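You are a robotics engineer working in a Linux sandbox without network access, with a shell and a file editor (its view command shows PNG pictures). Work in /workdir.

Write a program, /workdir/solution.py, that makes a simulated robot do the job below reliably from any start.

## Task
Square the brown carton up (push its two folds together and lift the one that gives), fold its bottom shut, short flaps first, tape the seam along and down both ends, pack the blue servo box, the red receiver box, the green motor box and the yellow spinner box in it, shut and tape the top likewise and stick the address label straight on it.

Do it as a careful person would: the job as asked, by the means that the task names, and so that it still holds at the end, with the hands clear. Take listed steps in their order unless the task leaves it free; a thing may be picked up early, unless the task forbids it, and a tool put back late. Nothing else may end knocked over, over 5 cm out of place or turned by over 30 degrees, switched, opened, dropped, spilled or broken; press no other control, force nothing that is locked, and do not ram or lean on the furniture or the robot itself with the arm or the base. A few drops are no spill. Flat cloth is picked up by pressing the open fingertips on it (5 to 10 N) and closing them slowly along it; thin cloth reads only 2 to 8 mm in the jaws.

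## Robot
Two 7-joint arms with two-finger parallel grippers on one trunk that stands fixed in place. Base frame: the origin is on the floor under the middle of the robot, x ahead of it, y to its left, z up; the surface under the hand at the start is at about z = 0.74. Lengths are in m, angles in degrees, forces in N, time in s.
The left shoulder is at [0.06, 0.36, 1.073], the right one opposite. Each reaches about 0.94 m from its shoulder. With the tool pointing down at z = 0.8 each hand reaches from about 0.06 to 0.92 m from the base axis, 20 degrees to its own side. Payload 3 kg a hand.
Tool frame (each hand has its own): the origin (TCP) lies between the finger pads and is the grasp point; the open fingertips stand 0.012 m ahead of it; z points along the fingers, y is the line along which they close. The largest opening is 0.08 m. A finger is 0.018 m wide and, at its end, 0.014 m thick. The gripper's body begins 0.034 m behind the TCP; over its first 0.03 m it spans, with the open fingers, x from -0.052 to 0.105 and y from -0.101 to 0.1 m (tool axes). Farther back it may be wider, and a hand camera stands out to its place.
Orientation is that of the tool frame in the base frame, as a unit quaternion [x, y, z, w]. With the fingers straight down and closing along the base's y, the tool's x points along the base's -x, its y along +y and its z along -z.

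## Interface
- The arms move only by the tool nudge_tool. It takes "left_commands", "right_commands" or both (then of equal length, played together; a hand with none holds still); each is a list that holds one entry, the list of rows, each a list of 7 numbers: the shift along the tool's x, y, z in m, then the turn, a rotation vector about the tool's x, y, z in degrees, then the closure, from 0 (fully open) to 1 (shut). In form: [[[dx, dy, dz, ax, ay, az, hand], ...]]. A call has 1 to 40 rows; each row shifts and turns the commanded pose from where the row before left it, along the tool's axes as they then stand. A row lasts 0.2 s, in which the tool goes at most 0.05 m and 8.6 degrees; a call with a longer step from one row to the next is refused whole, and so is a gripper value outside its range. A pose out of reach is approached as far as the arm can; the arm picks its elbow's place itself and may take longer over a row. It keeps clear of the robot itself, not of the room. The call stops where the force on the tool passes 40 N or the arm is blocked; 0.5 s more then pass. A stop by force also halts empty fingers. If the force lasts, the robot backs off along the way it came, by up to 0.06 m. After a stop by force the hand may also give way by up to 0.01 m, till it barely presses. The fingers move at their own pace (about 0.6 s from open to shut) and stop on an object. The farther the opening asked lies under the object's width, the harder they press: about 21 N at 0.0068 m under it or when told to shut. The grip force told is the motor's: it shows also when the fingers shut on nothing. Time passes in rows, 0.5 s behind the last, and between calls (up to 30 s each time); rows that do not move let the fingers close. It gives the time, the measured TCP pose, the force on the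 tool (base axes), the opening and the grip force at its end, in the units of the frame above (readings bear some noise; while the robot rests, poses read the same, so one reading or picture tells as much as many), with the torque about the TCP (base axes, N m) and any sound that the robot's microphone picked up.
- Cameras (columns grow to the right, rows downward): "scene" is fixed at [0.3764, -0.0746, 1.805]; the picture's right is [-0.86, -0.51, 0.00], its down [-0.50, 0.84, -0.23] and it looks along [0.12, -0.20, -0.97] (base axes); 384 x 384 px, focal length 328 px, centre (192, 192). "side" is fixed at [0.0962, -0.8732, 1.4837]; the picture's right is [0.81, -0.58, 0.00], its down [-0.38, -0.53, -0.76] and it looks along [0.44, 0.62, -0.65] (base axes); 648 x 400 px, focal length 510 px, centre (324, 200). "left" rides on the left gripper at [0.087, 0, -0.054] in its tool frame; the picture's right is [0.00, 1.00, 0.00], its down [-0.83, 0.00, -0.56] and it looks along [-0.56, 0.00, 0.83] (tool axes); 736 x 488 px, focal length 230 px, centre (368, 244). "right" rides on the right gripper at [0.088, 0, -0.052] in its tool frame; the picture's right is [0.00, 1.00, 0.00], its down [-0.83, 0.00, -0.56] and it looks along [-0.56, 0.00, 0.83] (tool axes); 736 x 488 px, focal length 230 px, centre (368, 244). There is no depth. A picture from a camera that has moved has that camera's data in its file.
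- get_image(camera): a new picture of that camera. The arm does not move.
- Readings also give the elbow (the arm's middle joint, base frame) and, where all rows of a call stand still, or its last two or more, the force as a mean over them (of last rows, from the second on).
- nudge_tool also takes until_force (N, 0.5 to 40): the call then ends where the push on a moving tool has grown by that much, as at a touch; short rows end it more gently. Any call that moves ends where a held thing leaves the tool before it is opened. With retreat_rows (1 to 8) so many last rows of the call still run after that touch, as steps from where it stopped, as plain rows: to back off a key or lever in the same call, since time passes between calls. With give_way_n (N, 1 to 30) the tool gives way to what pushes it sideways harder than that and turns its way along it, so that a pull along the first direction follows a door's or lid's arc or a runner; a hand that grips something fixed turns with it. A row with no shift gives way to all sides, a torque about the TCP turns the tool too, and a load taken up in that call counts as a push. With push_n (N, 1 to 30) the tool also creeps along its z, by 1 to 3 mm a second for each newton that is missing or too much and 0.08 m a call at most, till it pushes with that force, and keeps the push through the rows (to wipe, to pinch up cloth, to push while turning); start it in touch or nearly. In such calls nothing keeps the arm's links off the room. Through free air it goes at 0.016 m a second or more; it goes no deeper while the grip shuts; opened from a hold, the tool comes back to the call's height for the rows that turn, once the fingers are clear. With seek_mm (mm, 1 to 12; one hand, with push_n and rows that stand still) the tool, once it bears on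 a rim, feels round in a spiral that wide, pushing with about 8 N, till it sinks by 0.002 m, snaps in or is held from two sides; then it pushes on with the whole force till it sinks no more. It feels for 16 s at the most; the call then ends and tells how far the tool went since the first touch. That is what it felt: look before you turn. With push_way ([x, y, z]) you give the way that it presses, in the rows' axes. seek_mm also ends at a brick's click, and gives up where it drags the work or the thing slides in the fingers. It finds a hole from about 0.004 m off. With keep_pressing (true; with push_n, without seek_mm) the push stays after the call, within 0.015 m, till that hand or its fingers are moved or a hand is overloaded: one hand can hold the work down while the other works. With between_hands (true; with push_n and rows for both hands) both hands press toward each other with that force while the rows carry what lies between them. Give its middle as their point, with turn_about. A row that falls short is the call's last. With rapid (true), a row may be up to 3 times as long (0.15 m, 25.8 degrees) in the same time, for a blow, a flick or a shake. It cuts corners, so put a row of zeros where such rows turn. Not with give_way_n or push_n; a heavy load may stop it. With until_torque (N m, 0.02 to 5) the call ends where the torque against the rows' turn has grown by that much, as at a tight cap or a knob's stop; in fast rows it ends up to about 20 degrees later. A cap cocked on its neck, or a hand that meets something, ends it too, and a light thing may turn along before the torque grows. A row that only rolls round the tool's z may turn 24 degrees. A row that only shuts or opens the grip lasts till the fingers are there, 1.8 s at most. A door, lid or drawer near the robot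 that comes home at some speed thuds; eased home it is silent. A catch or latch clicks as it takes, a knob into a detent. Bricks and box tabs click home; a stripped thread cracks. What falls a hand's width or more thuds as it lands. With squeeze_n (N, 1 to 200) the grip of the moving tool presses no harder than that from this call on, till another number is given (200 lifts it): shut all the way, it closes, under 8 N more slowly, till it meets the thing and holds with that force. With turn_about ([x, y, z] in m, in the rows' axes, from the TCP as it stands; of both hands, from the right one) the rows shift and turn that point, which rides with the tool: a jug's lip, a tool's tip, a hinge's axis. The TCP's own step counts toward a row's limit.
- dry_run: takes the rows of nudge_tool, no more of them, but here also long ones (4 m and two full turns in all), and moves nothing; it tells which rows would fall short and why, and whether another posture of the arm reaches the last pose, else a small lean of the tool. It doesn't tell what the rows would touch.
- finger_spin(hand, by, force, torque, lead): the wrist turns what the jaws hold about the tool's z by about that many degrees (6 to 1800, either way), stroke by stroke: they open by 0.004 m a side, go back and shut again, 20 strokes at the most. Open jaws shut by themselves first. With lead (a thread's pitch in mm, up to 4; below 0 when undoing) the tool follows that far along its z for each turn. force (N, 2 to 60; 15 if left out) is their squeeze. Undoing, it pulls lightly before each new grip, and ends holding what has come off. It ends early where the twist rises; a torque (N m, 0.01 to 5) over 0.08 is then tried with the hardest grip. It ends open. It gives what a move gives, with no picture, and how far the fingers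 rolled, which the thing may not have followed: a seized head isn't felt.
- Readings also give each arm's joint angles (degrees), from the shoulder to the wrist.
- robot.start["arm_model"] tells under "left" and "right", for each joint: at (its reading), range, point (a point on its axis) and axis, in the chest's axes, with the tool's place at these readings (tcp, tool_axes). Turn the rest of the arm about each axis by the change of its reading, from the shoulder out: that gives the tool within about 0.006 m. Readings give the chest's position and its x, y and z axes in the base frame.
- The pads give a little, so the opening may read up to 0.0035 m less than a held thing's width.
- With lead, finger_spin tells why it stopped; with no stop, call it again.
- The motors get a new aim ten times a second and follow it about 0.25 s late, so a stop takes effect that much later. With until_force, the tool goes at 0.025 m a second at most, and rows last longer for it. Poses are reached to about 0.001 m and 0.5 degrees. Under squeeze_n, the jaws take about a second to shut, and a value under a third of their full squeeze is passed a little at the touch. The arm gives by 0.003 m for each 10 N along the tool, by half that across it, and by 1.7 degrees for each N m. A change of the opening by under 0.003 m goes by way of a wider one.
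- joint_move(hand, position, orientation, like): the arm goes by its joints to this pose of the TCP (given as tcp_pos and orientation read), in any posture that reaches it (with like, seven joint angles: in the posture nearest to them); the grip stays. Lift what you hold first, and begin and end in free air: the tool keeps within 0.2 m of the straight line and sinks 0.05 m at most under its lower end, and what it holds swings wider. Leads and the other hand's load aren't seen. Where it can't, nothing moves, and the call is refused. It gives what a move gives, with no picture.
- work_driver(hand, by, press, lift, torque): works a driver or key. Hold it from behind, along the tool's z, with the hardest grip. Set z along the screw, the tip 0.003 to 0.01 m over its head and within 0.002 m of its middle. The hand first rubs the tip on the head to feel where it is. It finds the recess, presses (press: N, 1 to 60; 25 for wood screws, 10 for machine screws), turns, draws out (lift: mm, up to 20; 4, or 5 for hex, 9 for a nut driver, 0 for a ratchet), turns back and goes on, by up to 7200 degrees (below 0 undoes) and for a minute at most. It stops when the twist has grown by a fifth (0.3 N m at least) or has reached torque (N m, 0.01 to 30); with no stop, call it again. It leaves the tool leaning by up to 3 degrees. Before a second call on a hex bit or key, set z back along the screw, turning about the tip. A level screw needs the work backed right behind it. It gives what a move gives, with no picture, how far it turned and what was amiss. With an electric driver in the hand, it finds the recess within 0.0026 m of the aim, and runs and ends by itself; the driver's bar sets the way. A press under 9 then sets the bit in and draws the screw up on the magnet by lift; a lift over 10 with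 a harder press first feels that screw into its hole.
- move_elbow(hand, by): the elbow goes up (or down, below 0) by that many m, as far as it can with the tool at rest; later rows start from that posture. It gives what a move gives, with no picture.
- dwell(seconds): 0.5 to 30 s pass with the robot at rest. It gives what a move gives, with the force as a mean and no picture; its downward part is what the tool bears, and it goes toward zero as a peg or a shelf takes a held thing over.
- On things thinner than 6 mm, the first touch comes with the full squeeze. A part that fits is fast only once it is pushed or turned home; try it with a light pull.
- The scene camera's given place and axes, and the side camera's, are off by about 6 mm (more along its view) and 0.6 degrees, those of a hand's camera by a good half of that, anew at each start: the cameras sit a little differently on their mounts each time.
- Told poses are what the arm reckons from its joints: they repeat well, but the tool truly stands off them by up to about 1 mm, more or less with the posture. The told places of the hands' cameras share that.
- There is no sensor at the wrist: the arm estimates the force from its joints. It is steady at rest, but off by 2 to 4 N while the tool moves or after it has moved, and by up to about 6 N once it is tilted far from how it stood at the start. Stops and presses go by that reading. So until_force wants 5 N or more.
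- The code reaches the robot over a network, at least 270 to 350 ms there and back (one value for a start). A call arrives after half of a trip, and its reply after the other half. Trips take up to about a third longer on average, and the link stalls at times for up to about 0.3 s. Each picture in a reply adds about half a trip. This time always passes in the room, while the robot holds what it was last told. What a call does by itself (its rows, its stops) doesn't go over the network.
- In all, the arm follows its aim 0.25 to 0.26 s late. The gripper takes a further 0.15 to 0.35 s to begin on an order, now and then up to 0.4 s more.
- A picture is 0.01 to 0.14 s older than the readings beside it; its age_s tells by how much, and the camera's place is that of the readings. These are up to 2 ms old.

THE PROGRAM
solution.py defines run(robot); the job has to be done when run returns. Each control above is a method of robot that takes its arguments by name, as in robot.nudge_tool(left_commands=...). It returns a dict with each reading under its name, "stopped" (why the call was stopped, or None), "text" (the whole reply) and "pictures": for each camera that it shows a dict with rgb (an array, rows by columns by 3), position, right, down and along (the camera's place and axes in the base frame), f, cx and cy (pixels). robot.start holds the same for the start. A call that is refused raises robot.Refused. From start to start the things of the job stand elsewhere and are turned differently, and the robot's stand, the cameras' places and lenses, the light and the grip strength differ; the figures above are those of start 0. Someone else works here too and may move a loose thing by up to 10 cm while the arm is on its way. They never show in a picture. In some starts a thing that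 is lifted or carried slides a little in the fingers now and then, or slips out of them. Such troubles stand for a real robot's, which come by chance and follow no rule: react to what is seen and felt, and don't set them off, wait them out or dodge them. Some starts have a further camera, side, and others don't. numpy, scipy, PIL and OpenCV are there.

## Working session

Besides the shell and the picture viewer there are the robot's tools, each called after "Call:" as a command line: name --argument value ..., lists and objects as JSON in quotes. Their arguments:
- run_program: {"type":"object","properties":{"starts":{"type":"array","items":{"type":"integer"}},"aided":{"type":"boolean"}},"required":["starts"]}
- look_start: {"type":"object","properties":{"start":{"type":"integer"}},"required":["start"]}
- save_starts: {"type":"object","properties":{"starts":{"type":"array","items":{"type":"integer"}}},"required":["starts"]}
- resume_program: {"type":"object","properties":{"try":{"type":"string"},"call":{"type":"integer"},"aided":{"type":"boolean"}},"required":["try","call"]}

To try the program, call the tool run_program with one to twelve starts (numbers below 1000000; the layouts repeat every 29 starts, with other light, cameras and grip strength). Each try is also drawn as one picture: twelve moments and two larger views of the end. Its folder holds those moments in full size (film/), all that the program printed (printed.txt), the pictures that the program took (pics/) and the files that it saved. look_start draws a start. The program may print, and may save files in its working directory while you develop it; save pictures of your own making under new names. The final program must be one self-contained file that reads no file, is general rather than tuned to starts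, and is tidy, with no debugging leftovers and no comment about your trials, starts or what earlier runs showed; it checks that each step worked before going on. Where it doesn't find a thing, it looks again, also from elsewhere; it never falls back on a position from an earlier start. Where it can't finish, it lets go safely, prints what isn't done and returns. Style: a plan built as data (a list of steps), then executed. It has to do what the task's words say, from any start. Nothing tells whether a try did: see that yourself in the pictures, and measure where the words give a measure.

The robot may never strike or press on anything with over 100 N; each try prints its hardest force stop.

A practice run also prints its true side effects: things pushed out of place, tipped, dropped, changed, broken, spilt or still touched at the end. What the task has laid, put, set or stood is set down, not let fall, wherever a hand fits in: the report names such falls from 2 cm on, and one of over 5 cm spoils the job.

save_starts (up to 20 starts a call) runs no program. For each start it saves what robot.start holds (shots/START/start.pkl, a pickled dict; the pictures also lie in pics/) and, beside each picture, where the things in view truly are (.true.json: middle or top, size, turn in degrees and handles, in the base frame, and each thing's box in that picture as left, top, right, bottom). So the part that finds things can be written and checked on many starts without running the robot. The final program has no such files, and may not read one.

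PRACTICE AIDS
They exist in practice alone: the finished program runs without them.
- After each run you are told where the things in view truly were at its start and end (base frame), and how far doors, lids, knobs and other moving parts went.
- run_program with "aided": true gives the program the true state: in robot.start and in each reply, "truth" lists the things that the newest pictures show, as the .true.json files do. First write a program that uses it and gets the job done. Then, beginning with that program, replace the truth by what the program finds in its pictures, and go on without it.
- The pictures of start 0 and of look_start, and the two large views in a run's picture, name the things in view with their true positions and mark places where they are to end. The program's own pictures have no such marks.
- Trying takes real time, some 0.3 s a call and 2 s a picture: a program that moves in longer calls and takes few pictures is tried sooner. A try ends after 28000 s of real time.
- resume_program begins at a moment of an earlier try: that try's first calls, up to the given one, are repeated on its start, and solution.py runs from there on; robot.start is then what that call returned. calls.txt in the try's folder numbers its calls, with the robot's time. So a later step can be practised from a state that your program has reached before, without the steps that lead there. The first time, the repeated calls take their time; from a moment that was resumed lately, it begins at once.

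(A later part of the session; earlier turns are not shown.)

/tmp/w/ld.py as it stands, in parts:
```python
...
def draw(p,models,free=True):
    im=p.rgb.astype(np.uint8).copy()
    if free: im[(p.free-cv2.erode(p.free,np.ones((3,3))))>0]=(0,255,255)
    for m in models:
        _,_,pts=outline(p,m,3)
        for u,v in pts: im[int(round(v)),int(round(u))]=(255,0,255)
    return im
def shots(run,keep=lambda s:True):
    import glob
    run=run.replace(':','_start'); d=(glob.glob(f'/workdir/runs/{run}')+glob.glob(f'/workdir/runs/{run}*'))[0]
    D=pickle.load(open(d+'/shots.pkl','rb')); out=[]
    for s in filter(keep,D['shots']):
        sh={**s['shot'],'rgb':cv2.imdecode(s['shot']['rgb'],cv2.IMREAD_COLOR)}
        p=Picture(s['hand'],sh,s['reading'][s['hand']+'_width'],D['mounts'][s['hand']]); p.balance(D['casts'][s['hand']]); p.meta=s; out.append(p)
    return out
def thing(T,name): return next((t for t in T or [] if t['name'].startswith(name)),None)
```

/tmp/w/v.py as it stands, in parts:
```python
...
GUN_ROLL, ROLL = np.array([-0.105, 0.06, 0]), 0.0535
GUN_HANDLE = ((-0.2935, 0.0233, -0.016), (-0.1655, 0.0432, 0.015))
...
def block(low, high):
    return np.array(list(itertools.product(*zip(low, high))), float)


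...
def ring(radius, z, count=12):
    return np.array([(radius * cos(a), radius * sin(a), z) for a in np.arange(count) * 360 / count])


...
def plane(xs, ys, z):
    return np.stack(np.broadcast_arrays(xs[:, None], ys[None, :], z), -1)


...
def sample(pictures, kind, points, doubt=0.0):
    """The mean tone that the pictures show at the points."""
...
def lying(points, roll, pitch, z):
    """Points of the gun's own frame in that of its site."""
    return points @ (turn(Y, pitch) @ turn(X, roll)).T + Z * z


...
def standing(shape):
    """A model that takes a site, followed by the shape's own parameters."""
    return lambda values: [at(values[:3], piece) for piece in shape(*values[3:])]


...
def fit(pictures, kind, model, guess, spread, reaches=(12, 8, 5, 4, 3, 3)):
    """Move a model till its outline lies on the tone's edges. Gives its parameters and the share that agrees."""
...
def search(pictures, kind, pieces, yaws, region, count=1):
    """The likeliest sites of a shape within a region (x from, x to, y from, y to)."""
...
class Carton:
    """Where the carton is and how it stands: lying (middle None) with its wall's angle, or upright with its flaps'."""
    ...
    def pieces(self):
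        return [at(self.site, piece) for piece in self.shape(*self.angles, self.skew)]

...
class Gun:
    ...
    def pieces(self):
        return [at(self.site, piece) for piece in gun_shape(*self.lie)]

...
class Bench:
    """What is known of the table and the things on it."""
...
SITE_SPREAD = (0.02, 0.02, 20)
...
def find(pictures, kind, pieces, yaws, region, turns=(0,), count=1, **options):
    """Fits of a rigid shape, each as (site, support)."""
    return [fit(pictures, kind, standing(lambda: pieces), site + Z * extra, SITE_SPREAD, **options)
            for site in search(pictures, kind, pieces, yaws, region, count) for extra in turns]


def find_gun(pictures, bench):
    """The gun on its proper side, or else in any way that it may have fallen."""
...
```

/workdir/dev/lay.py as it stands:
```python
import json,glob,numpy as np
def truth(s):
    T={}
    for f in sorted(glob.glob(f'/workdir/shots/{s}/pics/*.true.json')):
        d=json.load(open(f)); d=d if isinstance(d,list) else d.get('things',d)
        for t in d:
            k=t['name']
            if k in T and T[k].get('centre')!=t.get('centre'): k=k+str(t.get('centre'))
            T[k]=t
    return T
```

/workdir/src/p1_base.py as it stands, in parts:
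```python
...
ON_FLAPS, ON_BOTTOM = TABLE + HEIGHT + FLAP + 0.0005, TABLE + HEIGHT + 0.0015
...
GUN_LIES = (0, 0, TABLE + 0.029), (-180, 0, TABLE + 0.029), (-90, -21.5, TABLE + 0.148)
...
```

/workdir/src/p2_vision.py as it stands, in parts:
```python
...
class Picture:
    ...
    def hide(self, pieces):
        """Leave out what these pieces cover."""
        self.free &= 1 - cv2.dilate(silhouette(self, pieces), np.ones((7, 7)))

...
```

```bash
cd /workdir; sed -n 360,720p src/p6*.py
```

```text
    def carry(self, stations, **options):
        """Move both hands, with the carton between them, through (site, pair of poses in its frame)."""
        self.laden, self.put_down = HANDS, lambda: self.lower(*HANDS)
        self.arms.move(*zip(*(placed(site, pair) for site, pair in stations)), **options)
        self.laden, self.put_down = (), None

    def lower(self, *hands):
        self.arms.move(**{hand: [moved(self.arms.aim[hand], Z * -0.18)] for hand in hands}, until_force=6)

    def fold_bottom_short_flaps(self):
        arms, site = self.arms, self.carton.site
        self.reach(site, *on_short_flaps(-25, 0.08), opening=0.08)
        self.confirm_carton(*HANDS)
        arms.pair(site, [on_short_flaps(a) for a in [*ramp(-25, 90, 10), *ramp(95, 155, 5)]])
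        arms.wait(4)
        arms.pair(site, [on_short_flaps(a) for a in ramp(150, 60, 5)] + [on_short_flaps(60, 0.1)])
        self.carton.angles[:2] = 85
        self.see_carton()
        require(min(self.carton.angles[:2]) > 60, "the short flaps didn't stay down")

    def turn_lengthwise(self):
        """Pinch a long flap and turn the carton, so that its seam will point away from the robot."""
        arms, site, goal = self.arms, self.carton.site, self.sites["bottom up"]
        if abs(site[2] - goal[2]) < 12:
            return
        self.reach(site, right=pinching(0.07), opening=0.04)
        self.confirm_carton("right")
        arms.move(right=placed(site, [pinching(0)]), pace=0.02)
        require(arms.grip("right", 0) > 0.0008, "the long flap isn't gripped")
        way = [placed(between_site, [pinching(0.004)])[0] for between_site in np.linspace(site, goal, 19)]
        arms.move(right=way + placed(goal, [pinching(0)]), pace=0.015)
        arms.grip("right", 0.032)
        arms.shift("right", Z * 0.06)
        self.carton.site = goal
        self.see_carton()
        require(abs(self.carton.site[2] - goal[2]) < 12, "the carton didn't turn")

    def shut_long_flaps(self, x=0.0):
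        """Press one long flap down with each hand, so far beyond the carton's middle. Gives the site of that place."""
        site, middle, first = beside(self.carton.site, x, 0), self.carton.middle, min(*self.carton.angles[2:], 45) - 18
        outside = [moved(pose, Y * 0.012 * side) for pose, side in zip(on_long_flaps(middle, first), (1, -1))]
        self.reach(site, *(moved(pose, Z * 0.08) for pose in outside))
        self.confirm_carton(*HANDS)
        self.arms.pair(site, [outside] + [on_long_flaps(middle, a) for a in ramp(first, 95, 5)], pace=0.03)
        return site

    def fold_long_flaps(self):
        site, middle = self.shut_long_flaps(), self.carton.middle
        self.arms.wait(6)
        way = [on_long_flaps(middle, a) for a in ramp(90, 30, 5)]
        self.arms.pair(site, way + [[moved(pose, Z * 0.06) for pose in way[-1]]])
        self.carton.angles[2:] = 45
        self.see_carton()
        require(min(self.carton.angles[2:]) > 25, "the long flaps didn't stay down")

    def shift_carton(self, stage, extra=lambda sites: 0):
        """If the carton stands badly for the next work, take it between both hands to a better site."""
        arms, stage, site = self.arms, self.stages[stage], self.carton.site
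        goal = stage.best_site(self.bench, extra)
        if stage.cost(self.bench, site) + extra(site[None]) < stage.cost(self.bench, goal) + extra(goal[None]) + 0.035:
            return
        z, half = self.carton.middle + 0.015, WIDTH - 0.0012
        self.reach(site, *clamp(z + 0.15, WIDTH + 0.05, 40, 90))
        self.confirm_carton(*HANDS)
        arms.pair(site, [clamp(z + 0.02, WIDTH + 0.03, 28, 90), clamp(z, WIDTH + 0.008, 28, 90)], pace=0.025)
        arms.pair(site, [clamp(z, half, 28, 90), clamp(z + 0.004, half, 28, 90)], pace=0.003)
        self.carry([(between_site, clamp(z + 0.004, half, 28, 90)) for between_site in np.linspace(site, goal, 6)], pace=0.008, degrees=2)
        arms.pair(goal, [clamp(z, half, 28, 90), clamp(z, WIDTH + 0.008, 28, 90)], pace=0.003)
        arms.pair(goal, [clamp(z + 0.02, WIDTH + 0.04, 28, 90), clamp(z + 0.15, WIDTH + 0.05, 45, 90)], pace=0.025)
        self.carton.site = goal
        self.see_carton()

    def turn_over(self):
        if self.carton.middle == ON_BOTTOM:
            return
        arms, site, goal = self.arms, self.carton.site, self.sites["top up"]
        z, end, half = ON_FLAPS - 0.015, ON_BOTTOM + 0.0155, WIDTH - 0.0012
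        self.reach(site, *clamp(z + 0.2, WIDTH + 0.08, 70, 0))
        arms.pair(site, [clamp(z + 0.2, WIDTH + 0.08, 40, -45), clamp(z + 0.15, WIDTH + 0.04, 35, -90)])
        self.confirm_carton(*HANDS)
        arms.pair(site, [clamp(z, WIDTH + 0.022, 35, -90), clamp(z, WIDTH + 0.007, 35, -90)], pace=0.025)
        arms.pair(site, [clamp(z, half, 35, -90)], pace=0.004)
        arms.pair(site, [clamp(z + 0.03, half, 35, -90), clamp(z + 0.11, half, 10, -90)], pace=0.01, degrees=3)
        self.carry([(between_site, clamp(z + 0.11, half, 10, roll))
                    for between_site, roll in zip(np.linspace(site, goal, 29), np.linspace(-90, 90, 29))])
        arms.pair(goal, [clamp(end + 0.08, half, 28, 90), clamp(end + 0.01, half, 28, 90)], pace=0.01, degrees=3)
        arms.pair(goal, [clamp(end, half, 28, 90), clamp(end, WIDTH + 0.007, 28, 90)], pace=0.004)
        arms.pair(goal, [clamp(end + 0.02, WIDTH + 0.04, 28, 90), clamp(end + 0.2, WIDTH + 0.06, 50, 90)], pace=0.02)
        self.carton = Carton(goal, ON_BOTTOM, (0, 0, 0, 0))
        self.see_carton()

    def spread_long_flaps(self):
        """Bend the long flaps outward, to make way for the hand."""
        arms, site = self.arms, self.carton.site
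        first = max(self.carton.angles[2:]) + 8
        self.reach(site, *(moved(pose, Z * 0.06) for pose in in_long_flaps(first, 0.004)))
        self.confirm_carton(*HANDS)
        arms.pair(site, [in_long_flaps(first, 0.004)] + [in_long_flaps(a) for a in ramp(first, -125, 5)], pace=0.02)
        arms.wait(2)
        arms.pair(site, [in_long_flaps(a) for a in ramp(-115, -55, 10)] + [[moved(pose, Z * 0.08) for pose in in_long_flaps(-55)]])
        self.carton.angles[2:] = -60
        self.see_carton()
        require(max(self.carton.angles[2:]) < -40, "the long flaps didn't stay spread")

    def bend_short_flaps(self, folding, ends, hold):
        """Top up: the left hand holds the carton down while the right one bends each short flap to its angle."""
        arms, site = self.arms, self.carton.site
        self.reach(site, left=on_rim(0.09), opening=0 if folding else 0.08)
        self.confirm_carton("left")
        arms.move(left=placed(site, [on_rim(0.008)]), pace=0.02)
        arms.move(left=placed(site, [on_rim(-0.007)]), pace=0.004)
        arms.opening["right"] = 0
        for inward, angle, end in zip((X, -X), self.carton.angles, ends):
            first = angle - 10 if folding else angle + 6
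            start = on_short_flap(inward, first, folding, 0.005)
            arms.travel(self.ceiling(), right=placed(site, [moved(start, Z * 0.04)])[0])
            arms.move(right=placed(site, [start] + [on_short_flap(inward, a, folding) for a in ramp(first, end, 5)]), pace=0.02)
            arms.wait(hold)
            back = [on_short_flap(inward, a, folding) for a in ramp(end, 85 if folding else -15, 7)]
            arms.move(right=placed(site, back + [moved(back[-1], Z * 0.06)]))
        arms.move(left=placed(site, [on_rim(0.04)]), pace=0.02)

    def spread_short_flaps(self):
        self.bend_short_flaps(False, (-75, -25), 0.5)
        self.carton.angles[:2] = -35, -10
        self.see_carton()
        require(max(self.carton.angles[:2]) < 3, "the short flaps didn't stay spread")

    def fold_top_short_flaps(self):
        self.see_carton()
        self.bend_short_flaps(True, (155, 155), 4)
        self.carton.angles[:2] = 88
        self.see_carton()
        require(min(self.carton.angles[:2]) > 60, "the short flaps didn't stay down")

    # ---- tape and label

    def take_gun(self, backward=0):
        """Close the right hand on the gun's handle. Its place is kept in mind till it lies there again."""
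        arms, gun = self.arms, self.bench.gun
        self.park("right", posture=GUN_POSTURE)
        arms.opening["right"] = 0.056
        arms.travel(self.ceiling(), right=backed(gun.grasp(backward), 0.16))
        gun = self.bench.gun = Gun(self.home_in("tape gun", "right", "gun", gun_shape(*gun.lie), gun.site,
                                                lambda site: Gun(site, gun.lie).grasp(backward), (0.06, 0)), gun.lie)
        require(abs(arms.grip("right", 0) - (0.031 if gun.quarter % 2 else 0.021)) < 0.006, "the tape gun isn't gripped")
        self.gun_home = self.gun_home or gun
        self.laden, self.put_down = ("right",), lambda: self.lay_gun(gun, backward)

    def carry_gun(self, goal, load):
        arms = self.arms
        arms.go("right", *self.bench.gun_way(arms.aim["right"], goal, load, self.carton.solids()), pace=0.03, degrees=6)
        require(arms.width("right") > 0.01, "the tape gun slipped out")

    def lay_gun(self, there, backward=0):
        arms, pose = self.arms, there.grasp(backward)
        if arms.width("right") < 0.01:
            return
        self.carry_gun(moved(pose, Z * 0.03), there.load(backward))
        arms.go("right", pose, pace=0.005, until_force=10)
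        require(arms.width("right") > 0.01, "the tape gun slipped out")
        arms.grip("right", 0.056)
        self.bench.gun, self.laden, self.put_down = there, (), None
        self.gun_home = None if there is self.gun_home else self.gun_home
        arms.shift("right", Z * 0.15, pace=0.015)

    def regrip_gun(self, backward):
        """Hang the gun in the left hand, which turns it, and take it again the proper way."""
        arms, gun = self.arms, self.bench.gun
        twist = -90 - 90 * gun.quarter
        self.carry_gun(hanging_gun(backward), gun.load(backward))
        arms.opening["left"] = 0.04
        arms.travel(HANDOVER[2] + 0.125, left=on_hanging_gun(twist, 0.045))
        require(not arms.go("left", on_hanging_gun(twist), until_force=8), "the left hand met the tape gun")
        require(arms.grip("left", 0) > 0.014, "the left hand missed the tape gun")
        self.laden, self.put_down = ("left",), lambda: self.lower("left")
        arms.grip("right", 0.07)
        arms.go("right", hanging_gun(backward, 0.085), pace=0.02)
        arms.move([on_hanging_gun(angle) for angle in np.linspace(twist, -90, 13)],
                  [hanging_gun(angle, 0.085) for angle in np.linspace(backward, 0, 13)])
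        require(not arms.go("right", hanging_gun(0), until_force=8), "the right hand met the tape gun")
        require(arms.grip("right", 0) > 0.014, "the tape gun slipped out")
        self.laden, self.put_down = ("right",), lambda: self.lay_gun(self.gun_home)
        arms.grip("left", 0.04)
        arms.go("left", on_hanging_gun(-90, 0.045), moved(on_hanging_gun(-90, 0.045), Y * 0.2))

    def fetch_gun(self):
        """If the gun has slipped out of the hand, bring it back to its place."""
        if not self.gun_home:
            return
        bench, gun = self.bench, self.bench.gun
        solids = bench.solids("gun") + self.carton.solids()
        backward = min((0, 180), key=lambda angle: bench.shortfall("right", gun.grasp(angle), 0.056, solids)[0] + 1e-5 * angle)
        self.park("left")
        self.take_gun(backward)
        if backward or gun.quarter:
            self.regrip_gun(backward)
        self.lay_gun(self.gun_home)

    def tape(self, stage):
        """The left hand holds the flaps shut; the gun runs up the far end, along the seam and down the near end."""
        arms, top = self.arms, self.carton.top()
        if min(self.carton.angles[2:]) > 70 and self.is_taped():
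            return
        self.fetch_gun()
        self.shift_carton(stage)
        site = self.carton.site
        self.shut_long_flaps(0.065)
        arms.shift("left", Z * 0.009)
        arms.opening["left"] = 0.024
        arms.move(left=placed(site, [over_seam(top, 0.007)]), pace=0.012)
        arms.move(left=placed(site, [over_seam(top, -0.005)]), pace=0.004)
        arms.shift("right", Z * 0.03)
        self.carton.angles[:] = 90
        self.take_gun()
        roller = Roller(arms, self.eyes, self.carton)
        self.carry_gun(placed(site, [taping(LENGTH + 0.03, top + 0.045, 102)])[0], self.gun_home.load())
        roller.run(UP_FAR_END, 1)
        arms.move(left=placed(site, [over_seam(top, 0.045), moved(over_seam(top, 0.065), Y * 0.08)]), pace=0.02)
        arms.opening["left"] = 0
        arms.move(left=placed(site, [beside_seam(top, 0.05, 0.03), beside_seam(top, 0.01)]), pace=0.02)
        arms.move(left=placed(site, [beside_seam(top, -0.005)]), pace=0.005)
        roller.run(DOWN_NEAR_END, -1)
        arms.move(left=placed(site, [beside_seam(top, 0.03, 0.02), beside_seam(top, 0.15, 0.15)]), pace=0.02)
        self.lay_gun(self.gun_home)
        self.see_carton()
        require(self.is_taped(), "the tape doesn't cover the seam and both ends")

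    def is_taped(self):
        views = zip(HANDS, placed(self.carton.site, at_ends(self.carton.top())))
        seam, *ends = tape_cover([self.look_from(**{hand: pose})[0] for hand, pose in views], self.carton)
        return seam > 0.9 and min(ends) > 0.75

    def take_label(self):
        arms, feeder = self.arms, self.bench.feeder
        hand = np.vstack([hand_points(pose, 0.03) for pose in placed(feeder.site, [at_label(ahead, 0.008) for ahead in (0, -0.025)])])
        self.shift_carton("label", lambda sites: np.array([
            12 * lack(0.008, clearance(hand, Carton(site, ON_BOTTOM, (90,) * 4).solids()[:1])) for site in sites]))
        self.park(*HANDS)
        self.reach(feeder.site, right=at_label(-0.03, 0.09), opening=0.032)
        site, support = find_label(self.eyes.look("right"), feeder.site)
        require(support > 0.4, "the label isn't on its feeder")
        arms.move(right=placed(site, [at_label(-0.025, 0.006)]), pace=0.02)
        arms.move(right=placed(site, [at_label(0, 0.006), at_label(0, 0.002)]), pace=0.005)
        arms.grip("right", 0)
        arms.move(right=placed(site, [at_label(-0.003, 0.02)]), pace=0.004)
        arms.move(right=placed(site, [at_label(-0.01, 0.1)]), pace=0.008)
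        require(find_label(self.eyes.look("right"), site)[1] < 0.6, "the label didn't come off its feeder")
        self.laden = ("right",)

    def stick_label(self):
        """Lay the label down from its free end on; the left fingers hold it while the right ones let go."""
        if not self.laden:
            return
        arms, site = self.arms, self.carton.site
        arms.travel(TABLE + 0.28, right=placed(site, [moved(laying(51), Z * 0.1)])[0], pace=0.025, degrees=6)
        self.confirm_carton("right")
        arms.move(right=placed(site, [moved(laying(51), Z * 0.04)]), pace=0.015)
        arms.travel(self.ceiling(), left=placed(site, [at_held_label()])[0])
        slide, support = self.eyes.slide_of(*self.eyes.look("left", hiding=False), "paper", HELD_LABEL, X)
        require(support > 0.2, "the label isn't in the fingers")
        slide *= np.abs(slide / (0.004, 0.004, 2)).max() > 1

        def lay(poses, **options):
            arms.go("right", *(allow_for(slide, pose) for pose in placed(site, poses)), **options)

        lay([moved(laying(51), Z * 0.04)])
        lay([laying(a) for a in ramp(51, 13, 6)], pace=0.005)
        self.laden, arms.opening["left"] = (), 0
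        arms.travel(self.ceiling(), left=placed(site, [moved(on_label(0.015, 0.05), Y * 0.1)])[0])
        arms.move(left=placed(site, [on_label(0.015, 0.03)]), pace=0.02)
        arms.move(left=placed(site, [on_label(0.015, -0.003)]), pace=0.005)
        arms.grip("right", 0.012)
        lay([moved(laying(13, 50), vec(0.028, 0, 0.008))], pace=0.002, degrees=3)
        lay([moved(laying(13, 50), vec(0.035, 0, 0.06))], pace=0.008)
        arms.move(left=placed(site, [on_label(0.015, 0.025)]), pace=0.006)
        self.park("right")

    def press_label(self):
        """Press the label on, from its near end to its far one, and see that it lies flat and straight."""
        site = self.carton.site
        self.reach(site, left=on_label(0.05, 0.03))
        self.arms.move(left=placed(site, [on_label(along, up) for along in (0.05, 0.08, 0.1) for up in (0.025, -0.003, 0.025)]), pace=0.006)
        pictures = self.see_carton()
        label, support = find_label(pictures, beside(self.carton.site, LABEL_END[0] + LABEL[0] / 2, LABEL_END[1]), LABEL_END[2], 3)
        require(support > 0.5, "the label doesn't lie flat on the carton")
        require(abs(label[2] - self.carton.site[2]) < 6, "the label is askew")

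    # ---- after a setback, and at the end

    def clear_hands(self):
        self.reach((0, 0, 0))

    def draw_off(self, hands):
        arms = self.arms
        for hand in hands:
            if arms.opening[hand] == 0:
                arms.grip(hand, min(arms.width(hand) + 0.012, 0.08))
            with contextlib.suppress(OutOfReach):
                arms.go(hand, moved(backed(arms.aim[hand], 0.025), Z * 0.015), pace=0.01)
        self.park(*hands)

    def let_go(self):
        """Draw the hands off the work, and put down what they hold, unless it is the label."""
        laden = self.laden
        self.arms.wait(1)
        self.draw_off([hand for hand in HANDS if hand not in laden])
        if self.put_down:
            self.put_down()
            self.laden, self.put_down = (), None
            self.draw_off(laden)

    def recover(self):
        """Let go, and look at everything anew."""
        self.let_go()
        if self.carton:
            self.see_carton()
        if self.carton and not self.laden:
            self.take_stock()


# After a setback, the work goes back by so many steps.
Step = namedtuple("Step", "name action arguments back", defaults=((), 0))

PLAN = [
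    Step("find the things", Job.take_stock),
    Step("make room", Job.make_room),
    Step("bring the flat carton into reach", Job.slide_carton, back=1),
    Step("square the carton up", Job.square_up, back=2),
    Step("stand it bottom up", Job.stand_up),
    Step("fold the bottom's short flaps", Job.fold_bottom_short_flaps),
    Step("turn it lengthwise", Job.turn_lengthwise),
    Step("fold the bottom's long flaps", Job.fold_long_flaps),
    Step("tape the bottom", Job.tape, ["bottom up"]),
    Step("have the tape gun back in its place", Job.fetch_gun),
    Step("turn the carton over", Job.turn_over),
    Step("spread the top's long flaps", Job.spread_long_flaps),
    Step("spread the top's short flaps", Job.spread_short_flaps),
    Step("pack the blue servo box", Job.pack, ["blue"]),
    Step("pack the red receiver box", Job.pack, ["red"]),
    Step("pack the green motor box", Job.pack, ["green"]),
    Step("pack the yellow spinner box", Job.pack, ["yellow"]),
    Step("fold the top's short flaps", Job.fold_top_short_flaps),
    Step("fold the top's long flaps", Job.fold_long_flaps),
    Step("tape the top", Job.tape, ["top up"]),
    Step("take the label", Job.take_label),
    Step("stick the label on", Job.stick_label),
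    Step("press it on", Job.press_label),
    Step("leave the tape gun in its place", Job.fetch_gun),
    Step("clear the hands", Job.clear_hands),
]
```

```bash
cd /tmp/w; cat ld.py; cat /workdir/dev/wrap.py; cat /workdir/dev/build.py; cat /workdir/dev/exp.py; cat m2.py
```

```text
from v import *
import pickle,time,sys,os
sys.path.insert(0,'/workdir/dev')
from lay import truth
np.set_printoptions(precision=3,suppress=True,linewidth=160)
GUN={0:(0.632,-0.641,7),4:(0.608,-0.72,32),25:(0.704,-0.701,-2),27:(0.566,-0.613,-5)}
FLAT={4:dict(centre=(0.534,-0.374),yaw=-77)}
def err(a,b,per=360): return np.r_[(a[:2]-b[:2])*1000,wrap(a[2]-b[2],per)]
def load(s):
    S=pickle.load(open(f'/workdir/runs/048_start{s}/survey.pkl','rb'))
    P=[Picture(o['hand'],o['shot'],0.08,np.zeros(6)) for o in S]
    f=f'm{s}.pkl'
    if not os.path.exists(f): pickle.dump(calibrate(P),open(f,'wb'))
    m=pickle.load(open(f,'rb')); P=[Picture(o['hand'],o['shot'],0.08,m[o['hand']]) for o in S]
    for h in HANDS:
        Q=[p for p in P if p.hand==h]
        for p in Q: p.correct(m[h])
        c=table_cast(Q)
        for p in Q: p.balance(c)
    return P,truth(s)
def draw(p,models,free=True):
    im=p.rgb.astype(np.uint8).copy()
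    if free: im[(p.free-cv2.erode(p.free,np.ones((3,3))))>0]=(0,255,255)
    for m in models:
        _,_,pts=outline(p,m,3)
        for u,v in pts: im[int(round(v)),int(round(u))]=(255,0,255)
    return im
def shots(run,keep=lambda s:True):
    import glob
    run=run.replace(':','_start'); d=(glob.glob(f'/workdir/runs/{run}')+glob.glob(f'/workdir/runs/{run}*'))[0]
    D=pickle.load(open(d+'/shots.pkl','rb')); out=[]
    for s in filter(keep,D['shots']):
        sh={**s['shot'],'rgb':cv2.imdecode(s['shot']['rgb'],cv2.IMREAD_COLOR)}
        p=Picture(s['hand'],sh,s['reading'][s['hand']+'_width'],D['mounts'][s['hand']]); p.balance(D['casts'][s['hand']]); p.meta=s; out.append(p)
    return out
def thing(T,name): return next((t for t in T or [] if t['name'].startswith(name)),None)


# ================================================================ development wrapper
import pickle, sys, os, time, json
CONF = json.loads('@CONF@')
LOG = open('log.txt', 'w', buffering=1)
def log(*a): print(*a, file=LOG)
def mm(v, k=1000, d=0): return ",".join(f"{x*k:.{d}f}" for x in v)
def thing(T, name): return next((t for t in T or [] if t['name'] == name), None)

SEEN = {}
def brief(T):
    out = ''
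    for s, key in brief_all(T):
        if SEEN.get(key) != s.replace('-0 ', '0 '): out += s
        SEEN[key] = s.replace('-0 ', '0 ')
    return out

def brief_all(T):
    for t in sorted(T or [], key=lambda t: t['name']):
        n = t['name']; s = ''
        if n == 'brown carton': s += f"C[{mm(t['centre'])} y{t['yaw']:.0f} t{t['tilt']}] "
        elif n.startswith('brown carton') and 'now' in t:
            w = n.split()[2:]; s += w[0][0].upper() + w[1][0] + f"={t['now']:.0f} "
        elif 'centre' in t and (n.endswith(' box') or 'gun' in n or 'label' in n):
            s += f"{'gun' if 'gun' in n else n[:3]}[{mm(t['centre'])} y{t.get('yaw', 0):.0f} t{t.get('tilt')}] "
        yield s, n

class Spy:
    def __init__(self, robot):
        self.robot, self.start, self.Refused, self.n, self.truth, self.last = robot, robot.start, robot.Refused, 0, robot.start.get('truth'), robot.start
        self.shots, self.peak = [], 0
    def __getattr__(self, name):
        def call(**k):
            self.n += 1
            r = getattr(self.robot, name)(**k)
            self.truth = r.get('truth', self.truth)
            who = next((f.f_code.co_name + ':' + str(f.f_lineno) for f in frames() if isinstance(f.f_locals.get('self'), Job) and f.f_code.co_name not in ('reach', 'carry', 'look_from', 'park', 'lay')), '')
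            s = f"[{self.n}] {name[:5]} {who}"
            if name == 'get_image':
                self.shots.append(dict(n=self.n, hand=k['camera'], shot=r['pictures'][k['camera']], who=who, truth=r.get('truth'), reading={a: b for a, b in self.last.items() if a not in ('pictures', 'truth', 'arm_model', 'text')}))
            elif 'clock' in r:
                self.last = r
                s += f" t{r['clock']:.0f}"
                for h in HANDS:
                    if name != 'nudge_tool' or h + '_commands' in k:
                        s += f" |{h[0].upper()} {mm(r[h+'_tcp_pos'])} F{mm(r[h+'_contact_force'],1)} w{r[h+'_width']*1000:.1f} q{mm(r[h+'_joint angles'],1)}"
                    self.peak = max(self.peak, np.linalg.norm(r[h + '_contact_force']))
                if r['stopped']: s += ' STOP ' + str(r['stopped'])
                s += ''.join(' <' + l + '>' for l in r['text'].split('\n') if 'heard' in l or 'out of reach' in l)
            t = brief(r.get('truth'))
            if t or name != 'get_image': log(s + (' ## ' + t if t else ''))
            return r
        return call

def frames():
    f = sys._getframe(1)
    while f: yield f; f = f.f_back

def true_carton(T, like):
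    f = thing(T, 'brown carton')
    if not f: return None
    if like.middle is None:
        w = thing(T, 'brown carton left wall') or thing(T, 'brown carton right wall')
        b = thing(T, 'brown carton back wall')
        angle = w['now'] if w and 'left' in w['name'] else 180 - b['now'] if b else like.angles[0]
        return Carton((*f['centre'][:2], wrap(f['yaw'] + 90)), None, [angle])
    other = thing(T, 'brown carton back wall') or thing(T, 'brown carton inside')
    if not other: return None
    a = turn(Z, f['yaw']) @ Y
    c = (vec(*f['centre']) + other['centre']) / 2 if 'centre' in other else vec(*f['centre']) + a * np.sign(a @ (vec(*other['top']) - f['centre'])) * WIDTH
    site = vec(c[0], c[1], like.site[2] + wrap(f['yaw'] - like.site[2], 180))
    angles = like.angles.copy()
    for t in T:
        if t['name'].startswith('brown carton') and t['name'].endswith('flap') and t['pivot'][2] > c[2]:
            d = turn(Z, site[2]).T @ (vec(*t['pivot']) - c)
            angles[int(d[0] > 0) if abs(d[0]) > abs(d[1]) else 2 + int(d[1] > 0)] = t['now']
    return Carton(site, like.middle, angles)

def pack_obj(o):
    if isinstance(o, (Carton, Box, Gun, Feeder, Bench)): return ('@', type(o).__name__, {k: pack_obj(v) for k, v in vars(o).items()})
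    return {k: pack_obj(v) for k, v in o.items()} if isinstance(o, dict) else o
def unpack_obj(o):
    if isinstance(o, tuple) and len(o) == 3 and isinstance(o[0], str) and o[0] == '@':
        x = object.__new__(globals()[o[1]]); vars(x).update({k: unpack_obj(v) for k, v in o[2].items()}); return x
    return {k: unpack_obj(v) for k, v in o.items()} if isinstance(o, dict) else o

def dump_state(job):
    return dict(n=job.arms.robot.n, opening=job.arms.opening, aim=job.arms.aim, mounts=job.eyes.mounts, casts=job.eyes.casts,
                job=pack_obj({k: v for k, v in vars(job).items() if k not in ('arms', 'eyes', 'stages', 'put_down')}))

def load_state(job, S):
    job.arms.robot.n = S['n']; job.arms.opening, job.arms.aim = S['opening'], S['aim']
    job.eyes.mounts, job.eyes.casts = S['mounts'], S['casts']
    if 'job' in S:
        vars(job).update(unpack_obj(S['job'])); vars(job.bench).setdefault('misses', []); g = job.bench.gun; job.bench.gun = g if hasattr(g, 'lie') else Gun(g.site); return
    job.carton = Carton(**S['carton']); b = S['bench']
    job.bench = Bench(b['front'], b['mat'], b['leaflet']); job.bench.gun = Gun(b['gun']); job.bench.feeder = Feeder(b['feeder'])
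    job.bench.boxes = {k: Box(**v) for k, v in b['boxes'].items()}; job.sites = S['rest']['sites']
    job.packed = {k: Box((0, 0, 0), BOXES[k]) for k in S['rest']['packed']}

_see, _stock, _seek, _fit, _cover, _attempt = Job.see_carton, Job.take_stock, Carton.seek, fit, tape_cover, attempt
def fit(*a, **k):
    v, q = _fit(*a, **k); f = sys._getframe(1)
    if f.f_code.co_name == 'slide_of': log(f"   SLIDE {a[1]} {mm(v[:2],1000,1)} {v[2]:.1f} q{q:.2f}")
    elif isinstance(f.f_locals.get('self'), Job) or sys._getframe(2).f_code.co_name in ('confirm_carton', 'take_label', 'press_label'):
        log(f"   FIT {a[1]} {mm(v[:2])} {v[2]:.1f} q{q:.2f} d {mm(v[:2]-a[3][:2])} {v[2]-a[3][2]:.1f}")
    return v, q
def seek(self, *a, **k):
    c, q = _seek(self, *a, **k); seek.q = q; return c, q
def tape_cover(*a):
    r = _cover(*a); log('   TAPE', np.round(r, 2)); return r
def see(job):
    spy, belief = job.arms.robot, pickle.loads(pickle.dumps(vars(job.carton)))
    try: return _see(job)
    finally:
        c = job.carton; t = true_carton(spy.truth, c)
        spy.shots[-1]['belief'] = belief; spy.shots[-1]['true'] = t and dict(vars(t))
        s = f"   SEE {mm(c.site[:2])} y{c.site[2]:.1f} a{mm(c.angles,1)} sk{c.skew:.0f} q{getattr(seek, 'q', 0):.2f}"
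        if t:
            e = c.site - t.site; s += f" err {mm(e[:2],1000,1)} y{e[2]:.1f} true {mm(t.angles,1)}" + (' BAD' if np.abs(e * (1, 1, 0.0015)).max() > 0.0035 else '')
        log(s)
def stock(job):
    _stock(job); b = job.bench; f = lambda v: f"{mm(v[:2])},{v[2]:.0f}"
    log(f"   STOCK front {b.front:.3f} mat {b.mat:.3f} leaflet {b.leaflet:.3f} carton {f(job.carton.site)} gun {f(b.gun.site)} {np.round(b.gun.lie,3)} feeder {f(b.feeder.site)}",
        *(f"{k}{'*' * (k in job.packed)} {f(v.site)} h{v.size[2]*1000:.0f} z{v.base*1000:.0f}" for k, v in {**b.boxes, **job.packed}.items()))
Job.see_carton, Job.take_stock, Carton.seek = see, stock, seek
PLAN[0] = PLAN[0]._replace(action=stock)
ATTEMPTS = CONF.get('attempts', ATTEMPTS)
_run, _Job = run, Job

def run(robot):
    global attempt, Job, PLAN
    spy = Spy(robot); job = _Job(spy); first = CONF.get('step', 0); names = [s.name for s in PLAN]
    if CONF.get('resume'): load_state(job, pickle.load(open(f"/workdir/runs/{CONF['resume']}/state{CONF.get('state', first)}.pkl", 'rb')))
    PLAN = [s._replace(back=min(s.back, i)) for i, s in enumerate(PLAN[first:CONF.get('last', 99) + 1])]
    def attempt(robot, name, action, *arguments):
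        index = names.index(name) if name in names else 99
        if index < 99 and not os.path.exists(f'state{index}.pkl'): pickle.dump(dump_state(job), open(f'state{index}.pkl', 'wb'))
        log(f"==== {index} {name} after call {spy.n} cpu {time.process_time():.0f}"); spy.peak = 0
        def logged(*a):
            try: action(*a)
            except Exception as e: log('   TROUBLE', repr(e)[:150]); raise
        ok = _attempt(robot, name, logged, *arguments)
        log(f"   peak {spy.peak:.0f}", {k: np.round(v, 3).tolist() for k, v in job.sites.items()} if index == 1 else '')
        return ok
    _Job.__new__ = lambda *a: job; _Job.__init__ = lambda *a: None
    try: _run(spy)
    finally:
        pickle.dump(dump_state(job), open(f'state{first + len(PLAN)}.pkl', 'wb'))
        for s in spy.shots:
            ok, png = cv2.imencode('.png', np.asarray(s['shot']['rgb'], np.uint8), [cv2.IMWRITE_PNG_COMPRESSION, 1]); s['shot'] = {**s['shot'], 'rgb': png}
        pickle.dump(dict(shots=spy.shots, mounts=job.eyes.mounts, casts=job.eyes.casts), open('shots.pkl', 'wb'))
#!/usr/bin/env python3
"""build.py final | build.py [key=value ...]"""
import sys, glob, json, py_compile, re
src = ''.join(open(f).read() for f in sorted(glob.glob('/workdir/src/p*.py')))
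open('/tmp/w/v.py', 'w').write(src)
if sys.argv[1:] != ['final']:
    conf = {k: (int(v) if v.isdigit() else v) for k, v in (a.split('=') for a in sys.argv[1:])}
    src += open('/workdir/dev/wrap.py').read().replace('@CONF@', json.dumps(conf))
    if 'resume' in conf:
        print([l for l in open(f"/workdir/runs/{conf['resume']}/log.txt") if l.startswith(f"==== {conf.get('state', conf['step'])} ")])
open('/workdir/solution.py', 'w').write(src); py_compile.compile('/workdir/solution.py', doraise=True)
#!/usr/bin/env python3
"""exp.py TRY STEP file : dev build whose run() loads a state and calls experiment(job) of the file"""
import sys,subprocess
t,step,f=sys.argv[1:4]
subprocess.run(['/workdir/dev/build.py','attempts=1',f'resume={t}',f'step={step}'])
s=open('/workdir/solution.py').read()+'\n'+open(f).read()+f'\nPLAN[{step}:]=[Step("experiment",experiment)]\n'
open('/workdir/solution.py','w').write(s)
import sys,pickle,glob,cv2,numpy as np
# m2.py cols scale run:start:n[:x0,y0,x1,y1] ...
cols=int(sys.argv[1]); sc=float(sys.argv[2]); ims=[]; C={}
for a in sys.argv[3:]:
    r,s,n,*crop=a.split(':'); d=glob.glob(f'/workdir/runs/{r}_start{s}')+glob.glob(f'/workdir/runs/{r}_start{s}_*'); d=d[0]
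    if d not in C: C[d]=pickle.load(open(d+'/shots.pkl','rb'))
    x=next(x for x in C[d]['shots'] if x['n']==int(n)); im=cv2.imdecode(x['shot']['rgb'],cv2.IMREAD_COLOR)[...,::-1].copy()
    if crop: x0,y0,x1,y1=map(int,crop[0].split(',')); im=im[y0:y1,x0:x1]
    im=cv2.resize(im,None,fx=sc,fy=sc,interpolation=cv2.INTER_AREA if sc<1 else cv2.INTER_CUBIC)
    cv2.putText(im,f'{s}:{n}',(5,18),0,0.6,(255,0,255),2); ims.append(im)
while len(ims)%cols: ims.append(ims[0]*0)
cv2.imwrite('/tmp/w/o.png',np.vstack([np.hstack(ims[i:i+cols]) for i in range(0,len(ims),cols)]))
```

```bash
cd /tmp/w; W=200 ./l 058:22 600 622 | cut -c1-220
```

```text
[600] draw_off:1876 t1441 |R 520,-641,1069 F-0,-0,-1 w12.0
[601] draw_off:1877 t1444 |R 450,-619,1100 F-1,-0,-1 w12.0
[602] joint draw_off:1877 t1445 |L 350,350,1100 F-2,1,0 w12.0 |R 450,-620,1100 F-1,1,-1 w12.0
[603] see_carton:1386 t1452 |L 460,-214,979 F-1,2,2 w80.0 |R 550,-436,979 F-3,1,0 w80.0
   SEE 507,-324 y0.1 a84,87,90,87 sk-2 q0.62 err -0.9,-1.6 y-0.9 true 90,90,90,90
[606] take_stock:1352 t1458 |L 535,-1,1098 F-0,1,0 w80.0 |R 521,-500,1089 F0,-0,-1 w80.0
[609] take_stock:1352 t1462 |L 500,18,1008 F-0,1,1 w80.0 |R 529,-573,1005 F-1,0,-1 w80.0
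[612] take_stock:1352 t1467 |L 630,23,998 F-1,1,0 w80.0 |R 647,-568,996 F-1,-1,-0 w80.0
[615] take_stock:1352 t1471 |L 660,39,1073 F-1,1,-0 w80.0 |R 580,-571,1071 F-2,-0,-1 w80.0
[618] look_over:1334 t1478 |L 350,350,1100 F-1,1,0 w80.0 |R 416,-538,938 F-2,1,-2 w80.0
[620] look_over:1334 t1482 |L 351,350,1100 F-1,1,-1 w80.0 |R 416,-496,938 F-1,-0,1 w80.0
   STOCK front 0.346 mat 0.070 leaflet 0.764 carton 507,-324,0 gun 471,-518,56 -1 feeder 736,-141,4 blue* 502,-284,-359 h28 z747 red* 502,-350,91 h24 z747 green* 504,-353,-180 h40 z771 yellow* 503,-28
   peak 3 
==== 18 tape the top after call 621 cpu 44
[622] tape:1772 t1486 |L 351,350,1100 F-1,1,-0 w80.0 |R 450,-620,1100 F-0,-0,0 w80.0
```

```bash
cd /tmp/w; /workdir/dev/build.py x=1; cat > gf2.py <<'E'
from ld import *
P=shots('058:22',lambda s: 606<=s['n']<=621 and (s['who'].startswith('take_stock') or s['who'].startswith('look_over')))
c=Carton((0.507,-0.324,0.1),ON_BOTTOM,(84,87,90,87))
for p in P: p.hide(c.pieces())
bench=Bench(0.346,0.07,0.764)
print([p.meta['n'] for p in P])
for Q in (P[:8],P[8:],P):
    g,q=find_gun(Q,bench); print(g.site,g.lie,q)
ims=[draw(p,[Gun((0.471,-0.518,56),GUN_LIES[1]).pieces()]) for p in P if p.hand=='right']
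cv2.imwrite('o.png',np.vstack([np.hstack(ims[:3]),np.hstack(ims[3:6])])[...,::-1])
print([ (t['centre'],t['yaw'],t['tilt']) for t in [thing(p.meta['truth'],'red tape gun') for p in P] if t])
E
python3 gf2.py
```

```text
[607, 608, 610, 611, 613, 614, 616, 617, 619, 621]
[ 0.582 -0.641 28.557] (0, 0, 0.769) 0.2676056338028169
[ 0.477 -0.52  54.611] [-185.646   -2.175    0.761] 0.5888102893890675
[ 0.582 -0.632 32.562] (0, 0, 0.769) 0.2559880239520958
[([0.433, -0.663, 0.767], 56.0, 175), ([0.433, -0.663, 0.767], 56.0, 175), ([0.433, -0.663, 0.767], 56.0, 175), ([0.433, -0.663, 0.767], 56.0, 175), ([0.433, -0.663, 0.767], 56.0, 175), ([0.433, -0.663, 0.767], 56.0, 175), ([0.433, -0.663, 0.767], 56.0, 175), ([0.433, -0.663, 0.767], 56.0, 175), ([0.433, -0.663, 0.767], 56.0, 175), ([0.433, -0.663, 0.767], 56.0, 175)]
```

View /tmp/w/o.png

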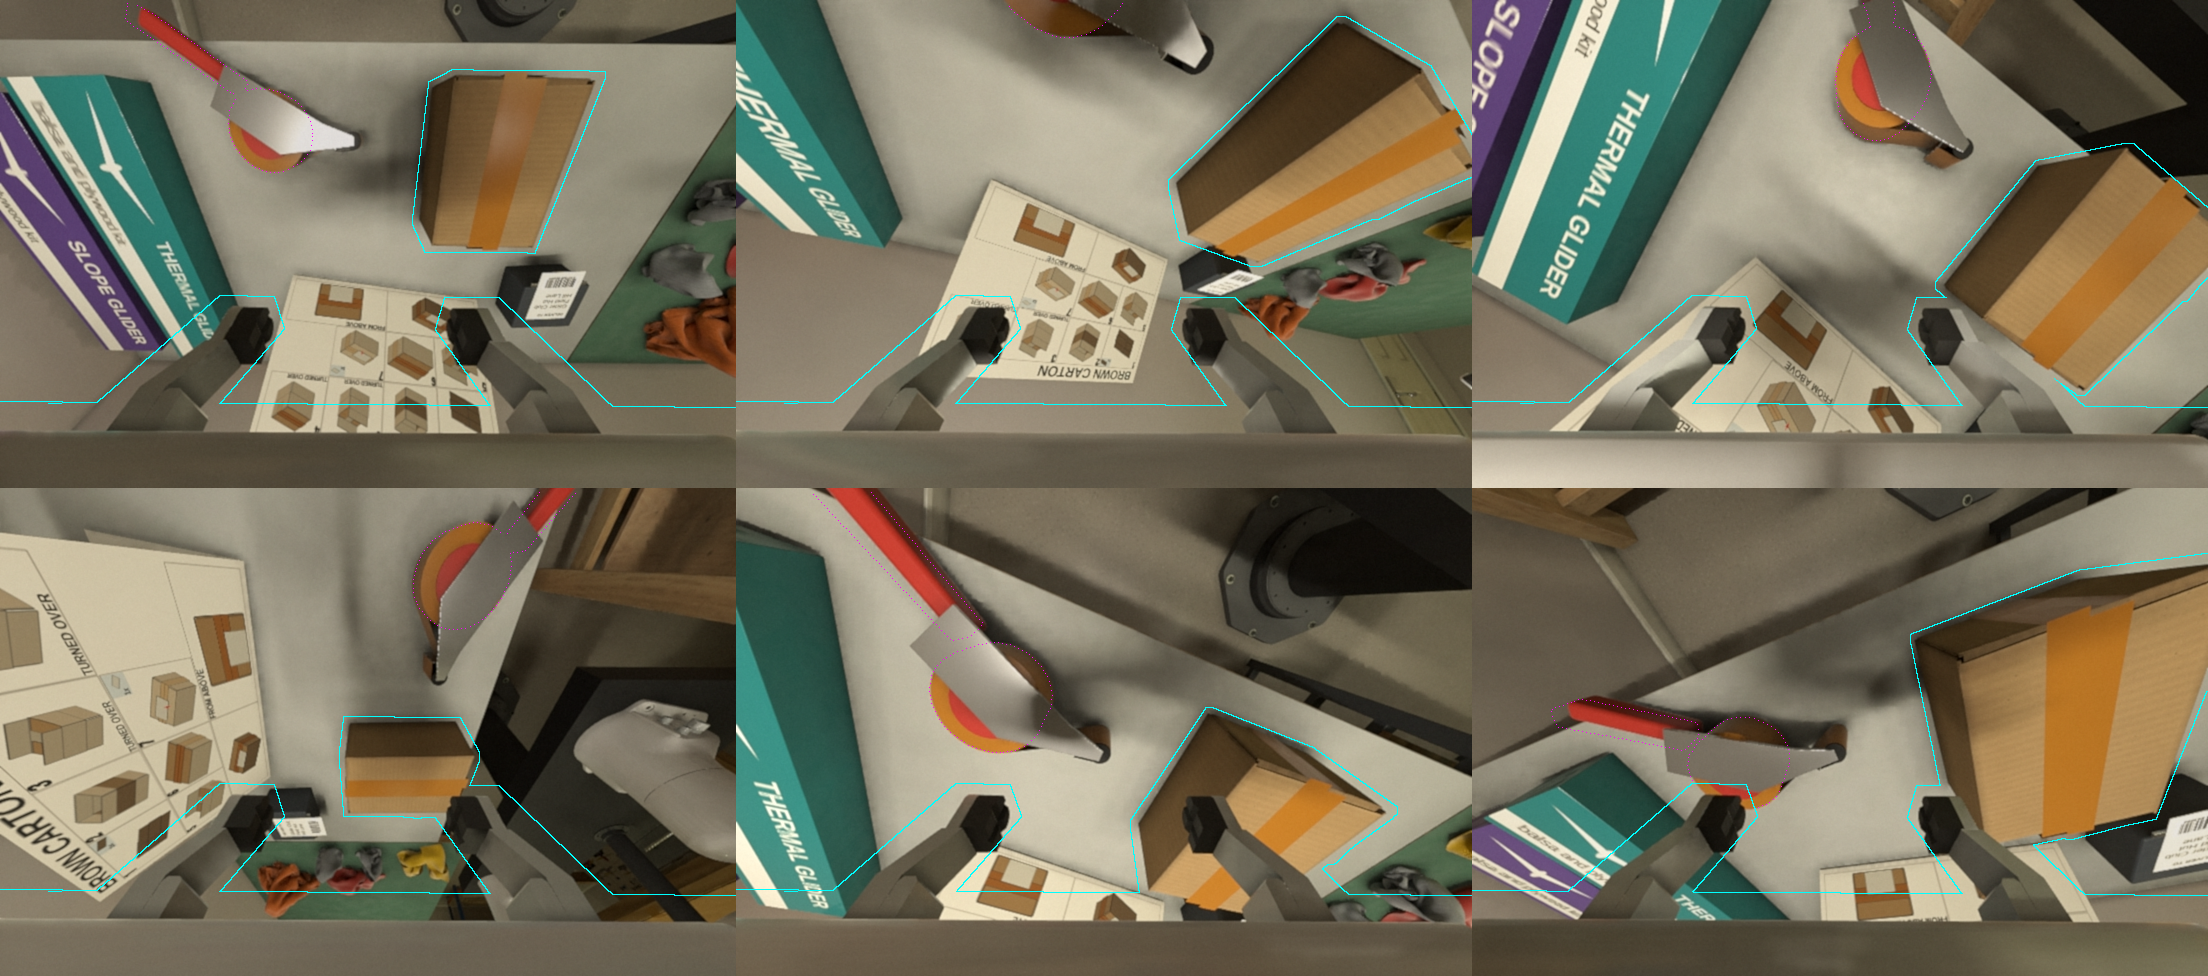

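```bash
cd /tmp/w; cat > gf2.py <<'E'
from ld import *
import v
P=shots('058:22',lambda s: 606<=s['n']<=621 and (s['who'].startswith('take_stock') or s['who'].startswith('look_over')))
c=Carton((0.507,-0.324,0.1),ON_BOTTOM,(84,87,90,87))
for p in P: p.hide(c.pieces())
bench=Bench(0.346,0.07,0.764)
reg=(bench.front - 0.1, bench.front + 0.65, -1.0, bench.mat)
def shape2(*lie):
    roll = np.vstack([ring(ROLL, z, 20) for z in (-0.023, 0.023)]) + GUN_ROLL
    if lie[0]<-135: roll=roll[roll[:,1]>GUN_ROLL[1]-0.001]
    return [lying(piece, *lie) for piece in (roll, block(*GUN_HANDLE))]
for sh in (gun_shape,shape2):
  for Q in (P[:8],P[8:],P):
    print(search(Q,'gun',sh(*GUN_LIES[1]),np.arange(-180,180,6),reg,3))
    print([(s,round(q,2)) for s,q in find(Q,'gun',sh(*GUN_LIES[1]),np.arange(-180,180,6),reg,count=3)])
    print('  at truth',fit(Q,'gun',standing(sh),(0.477,-0.52,54.6,*GUN_LIES[1]),SITE_SPREAD+(6,6,0.015)))
xs,ys=np.arange(0.2,1.0,0.002),np.arange(-1,0.1,0.002)
im=np.hstack([sample(P[:8],'gun',plane(xs,ys,z),doubt=0.5) for z in (0.75,0.77,0.79)])
cv2.imwrite('o.png',im*255)
E
python3 gf2.py
```

```text
[array([   0.861,    0.065, -114.   ]), array([   0.906,    0.065, -102.   ]), array([   0.816,    0.065, -126.   ])]
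[(array([   0.863,    0.07 , -121.018]), np.float64(0.07)), (array([   0.906,    0.069, -109.242]), np.float64(0.07)), (array([   0.811,    0.068, -129.928]), np.float64(0.07))]
  at truth (array([   0.47 ,   -0.518,   55.975, -180.657,   -3.431,    0.774]), np.float64(0.4767932489451477))
[array([ 0.526, -0.535, 42.   ]), array([   0.331,   -0.865, -138.   ]), array([   0.846,   -0.68 , -108.   ])]
[(array([ 0.498, -0.513, 49.866]), np.float64(0.24)), (array([   0.332,   -0.865, -138.1  ]), np.float64(0.06)), (array([   0.846,   -0.676, -109.359]), np.float64(0.09))]
  at truth (array([   0.473,   -0.519,   55.52 , -185.078,   -3.314,    0.766]), np.float64(0.6763754045307443))
[array([   0.861,    0.065, -114.   ]), array([   0.906,    0.065, -102.   ]), array([   0.816,    0.065, -126.   ])]
[(array([   0.863,    0.07 , -121.018]), np.float64(0.07)), (array([   0.906,    0.069, -109.242]), np.float64(0.07)), (array([   0.811,    0.068, -129.928]), np.float64(0.07))]
  at truth (array([   0.473,   -0.518,   55.355, -184.756,   -2.975,    0.766]), np.float64(0.5294871794871795))
[array([   0.876,    0.065, -114.   ]), array([   0.921,    0.065, -102.   ]), array([   0.831,    0.065, -126.   ])]
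[(array([   0.866,    0.072, -120.373]), np.float64(0.07)), (array([   0.916,    0.07 , -106.66 ]), np.float64(0.07)), (array([   0.835,    0.074, -127.419]), np.float64(0.07))]
  at truth (array([   0.471,   -0.518,   55.947, -180.985,   -3.336,    0.773]), np.float64(0.4673684210526316))
[array([ 0.506, -0.52 , 48.   ]), array([   0.356,   -0.885, -132.   ]), array([   0.386,   -0.84 , -132.   ])]
[(array([ 0.496, -0.511, 50.489]), np.float64(0.23)), (array([   0.363,   -0.895, -130.007]), np.float64(0.14)), (array([   0.403,   -0.85 , -127.393]), np.float64(0.11))]
  at truth (array([   0.476,   -0.519,   54.96 , -185.575,   -2.552,    0.762]), np.float64(0.6296296296296297))
[array([   0.876,    0.065, -114.   ]), array([   0.921,    0.065, -102.   ]), array([   0.831,    0.065, -126.   ])]
[(array([   0.866,    0.072, -120.373]), np.float64(0.07)), (array([   0.916,    0.07 , -106.66 ]), np.float64(0.07)), (array([   0.835,    0.074, -127.419]), np.float64(0.07))]
  at truth (array([   0.473,   -0.519,   55.332, -184.838,   -2.897,    0.766]), np.float64(0.503209242618742))[ WARN:0@3.928] global loadsave.cpp:1063 imwrite_ Unsupported depth image for selected encoder is fallbacked to CV_8U.
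```

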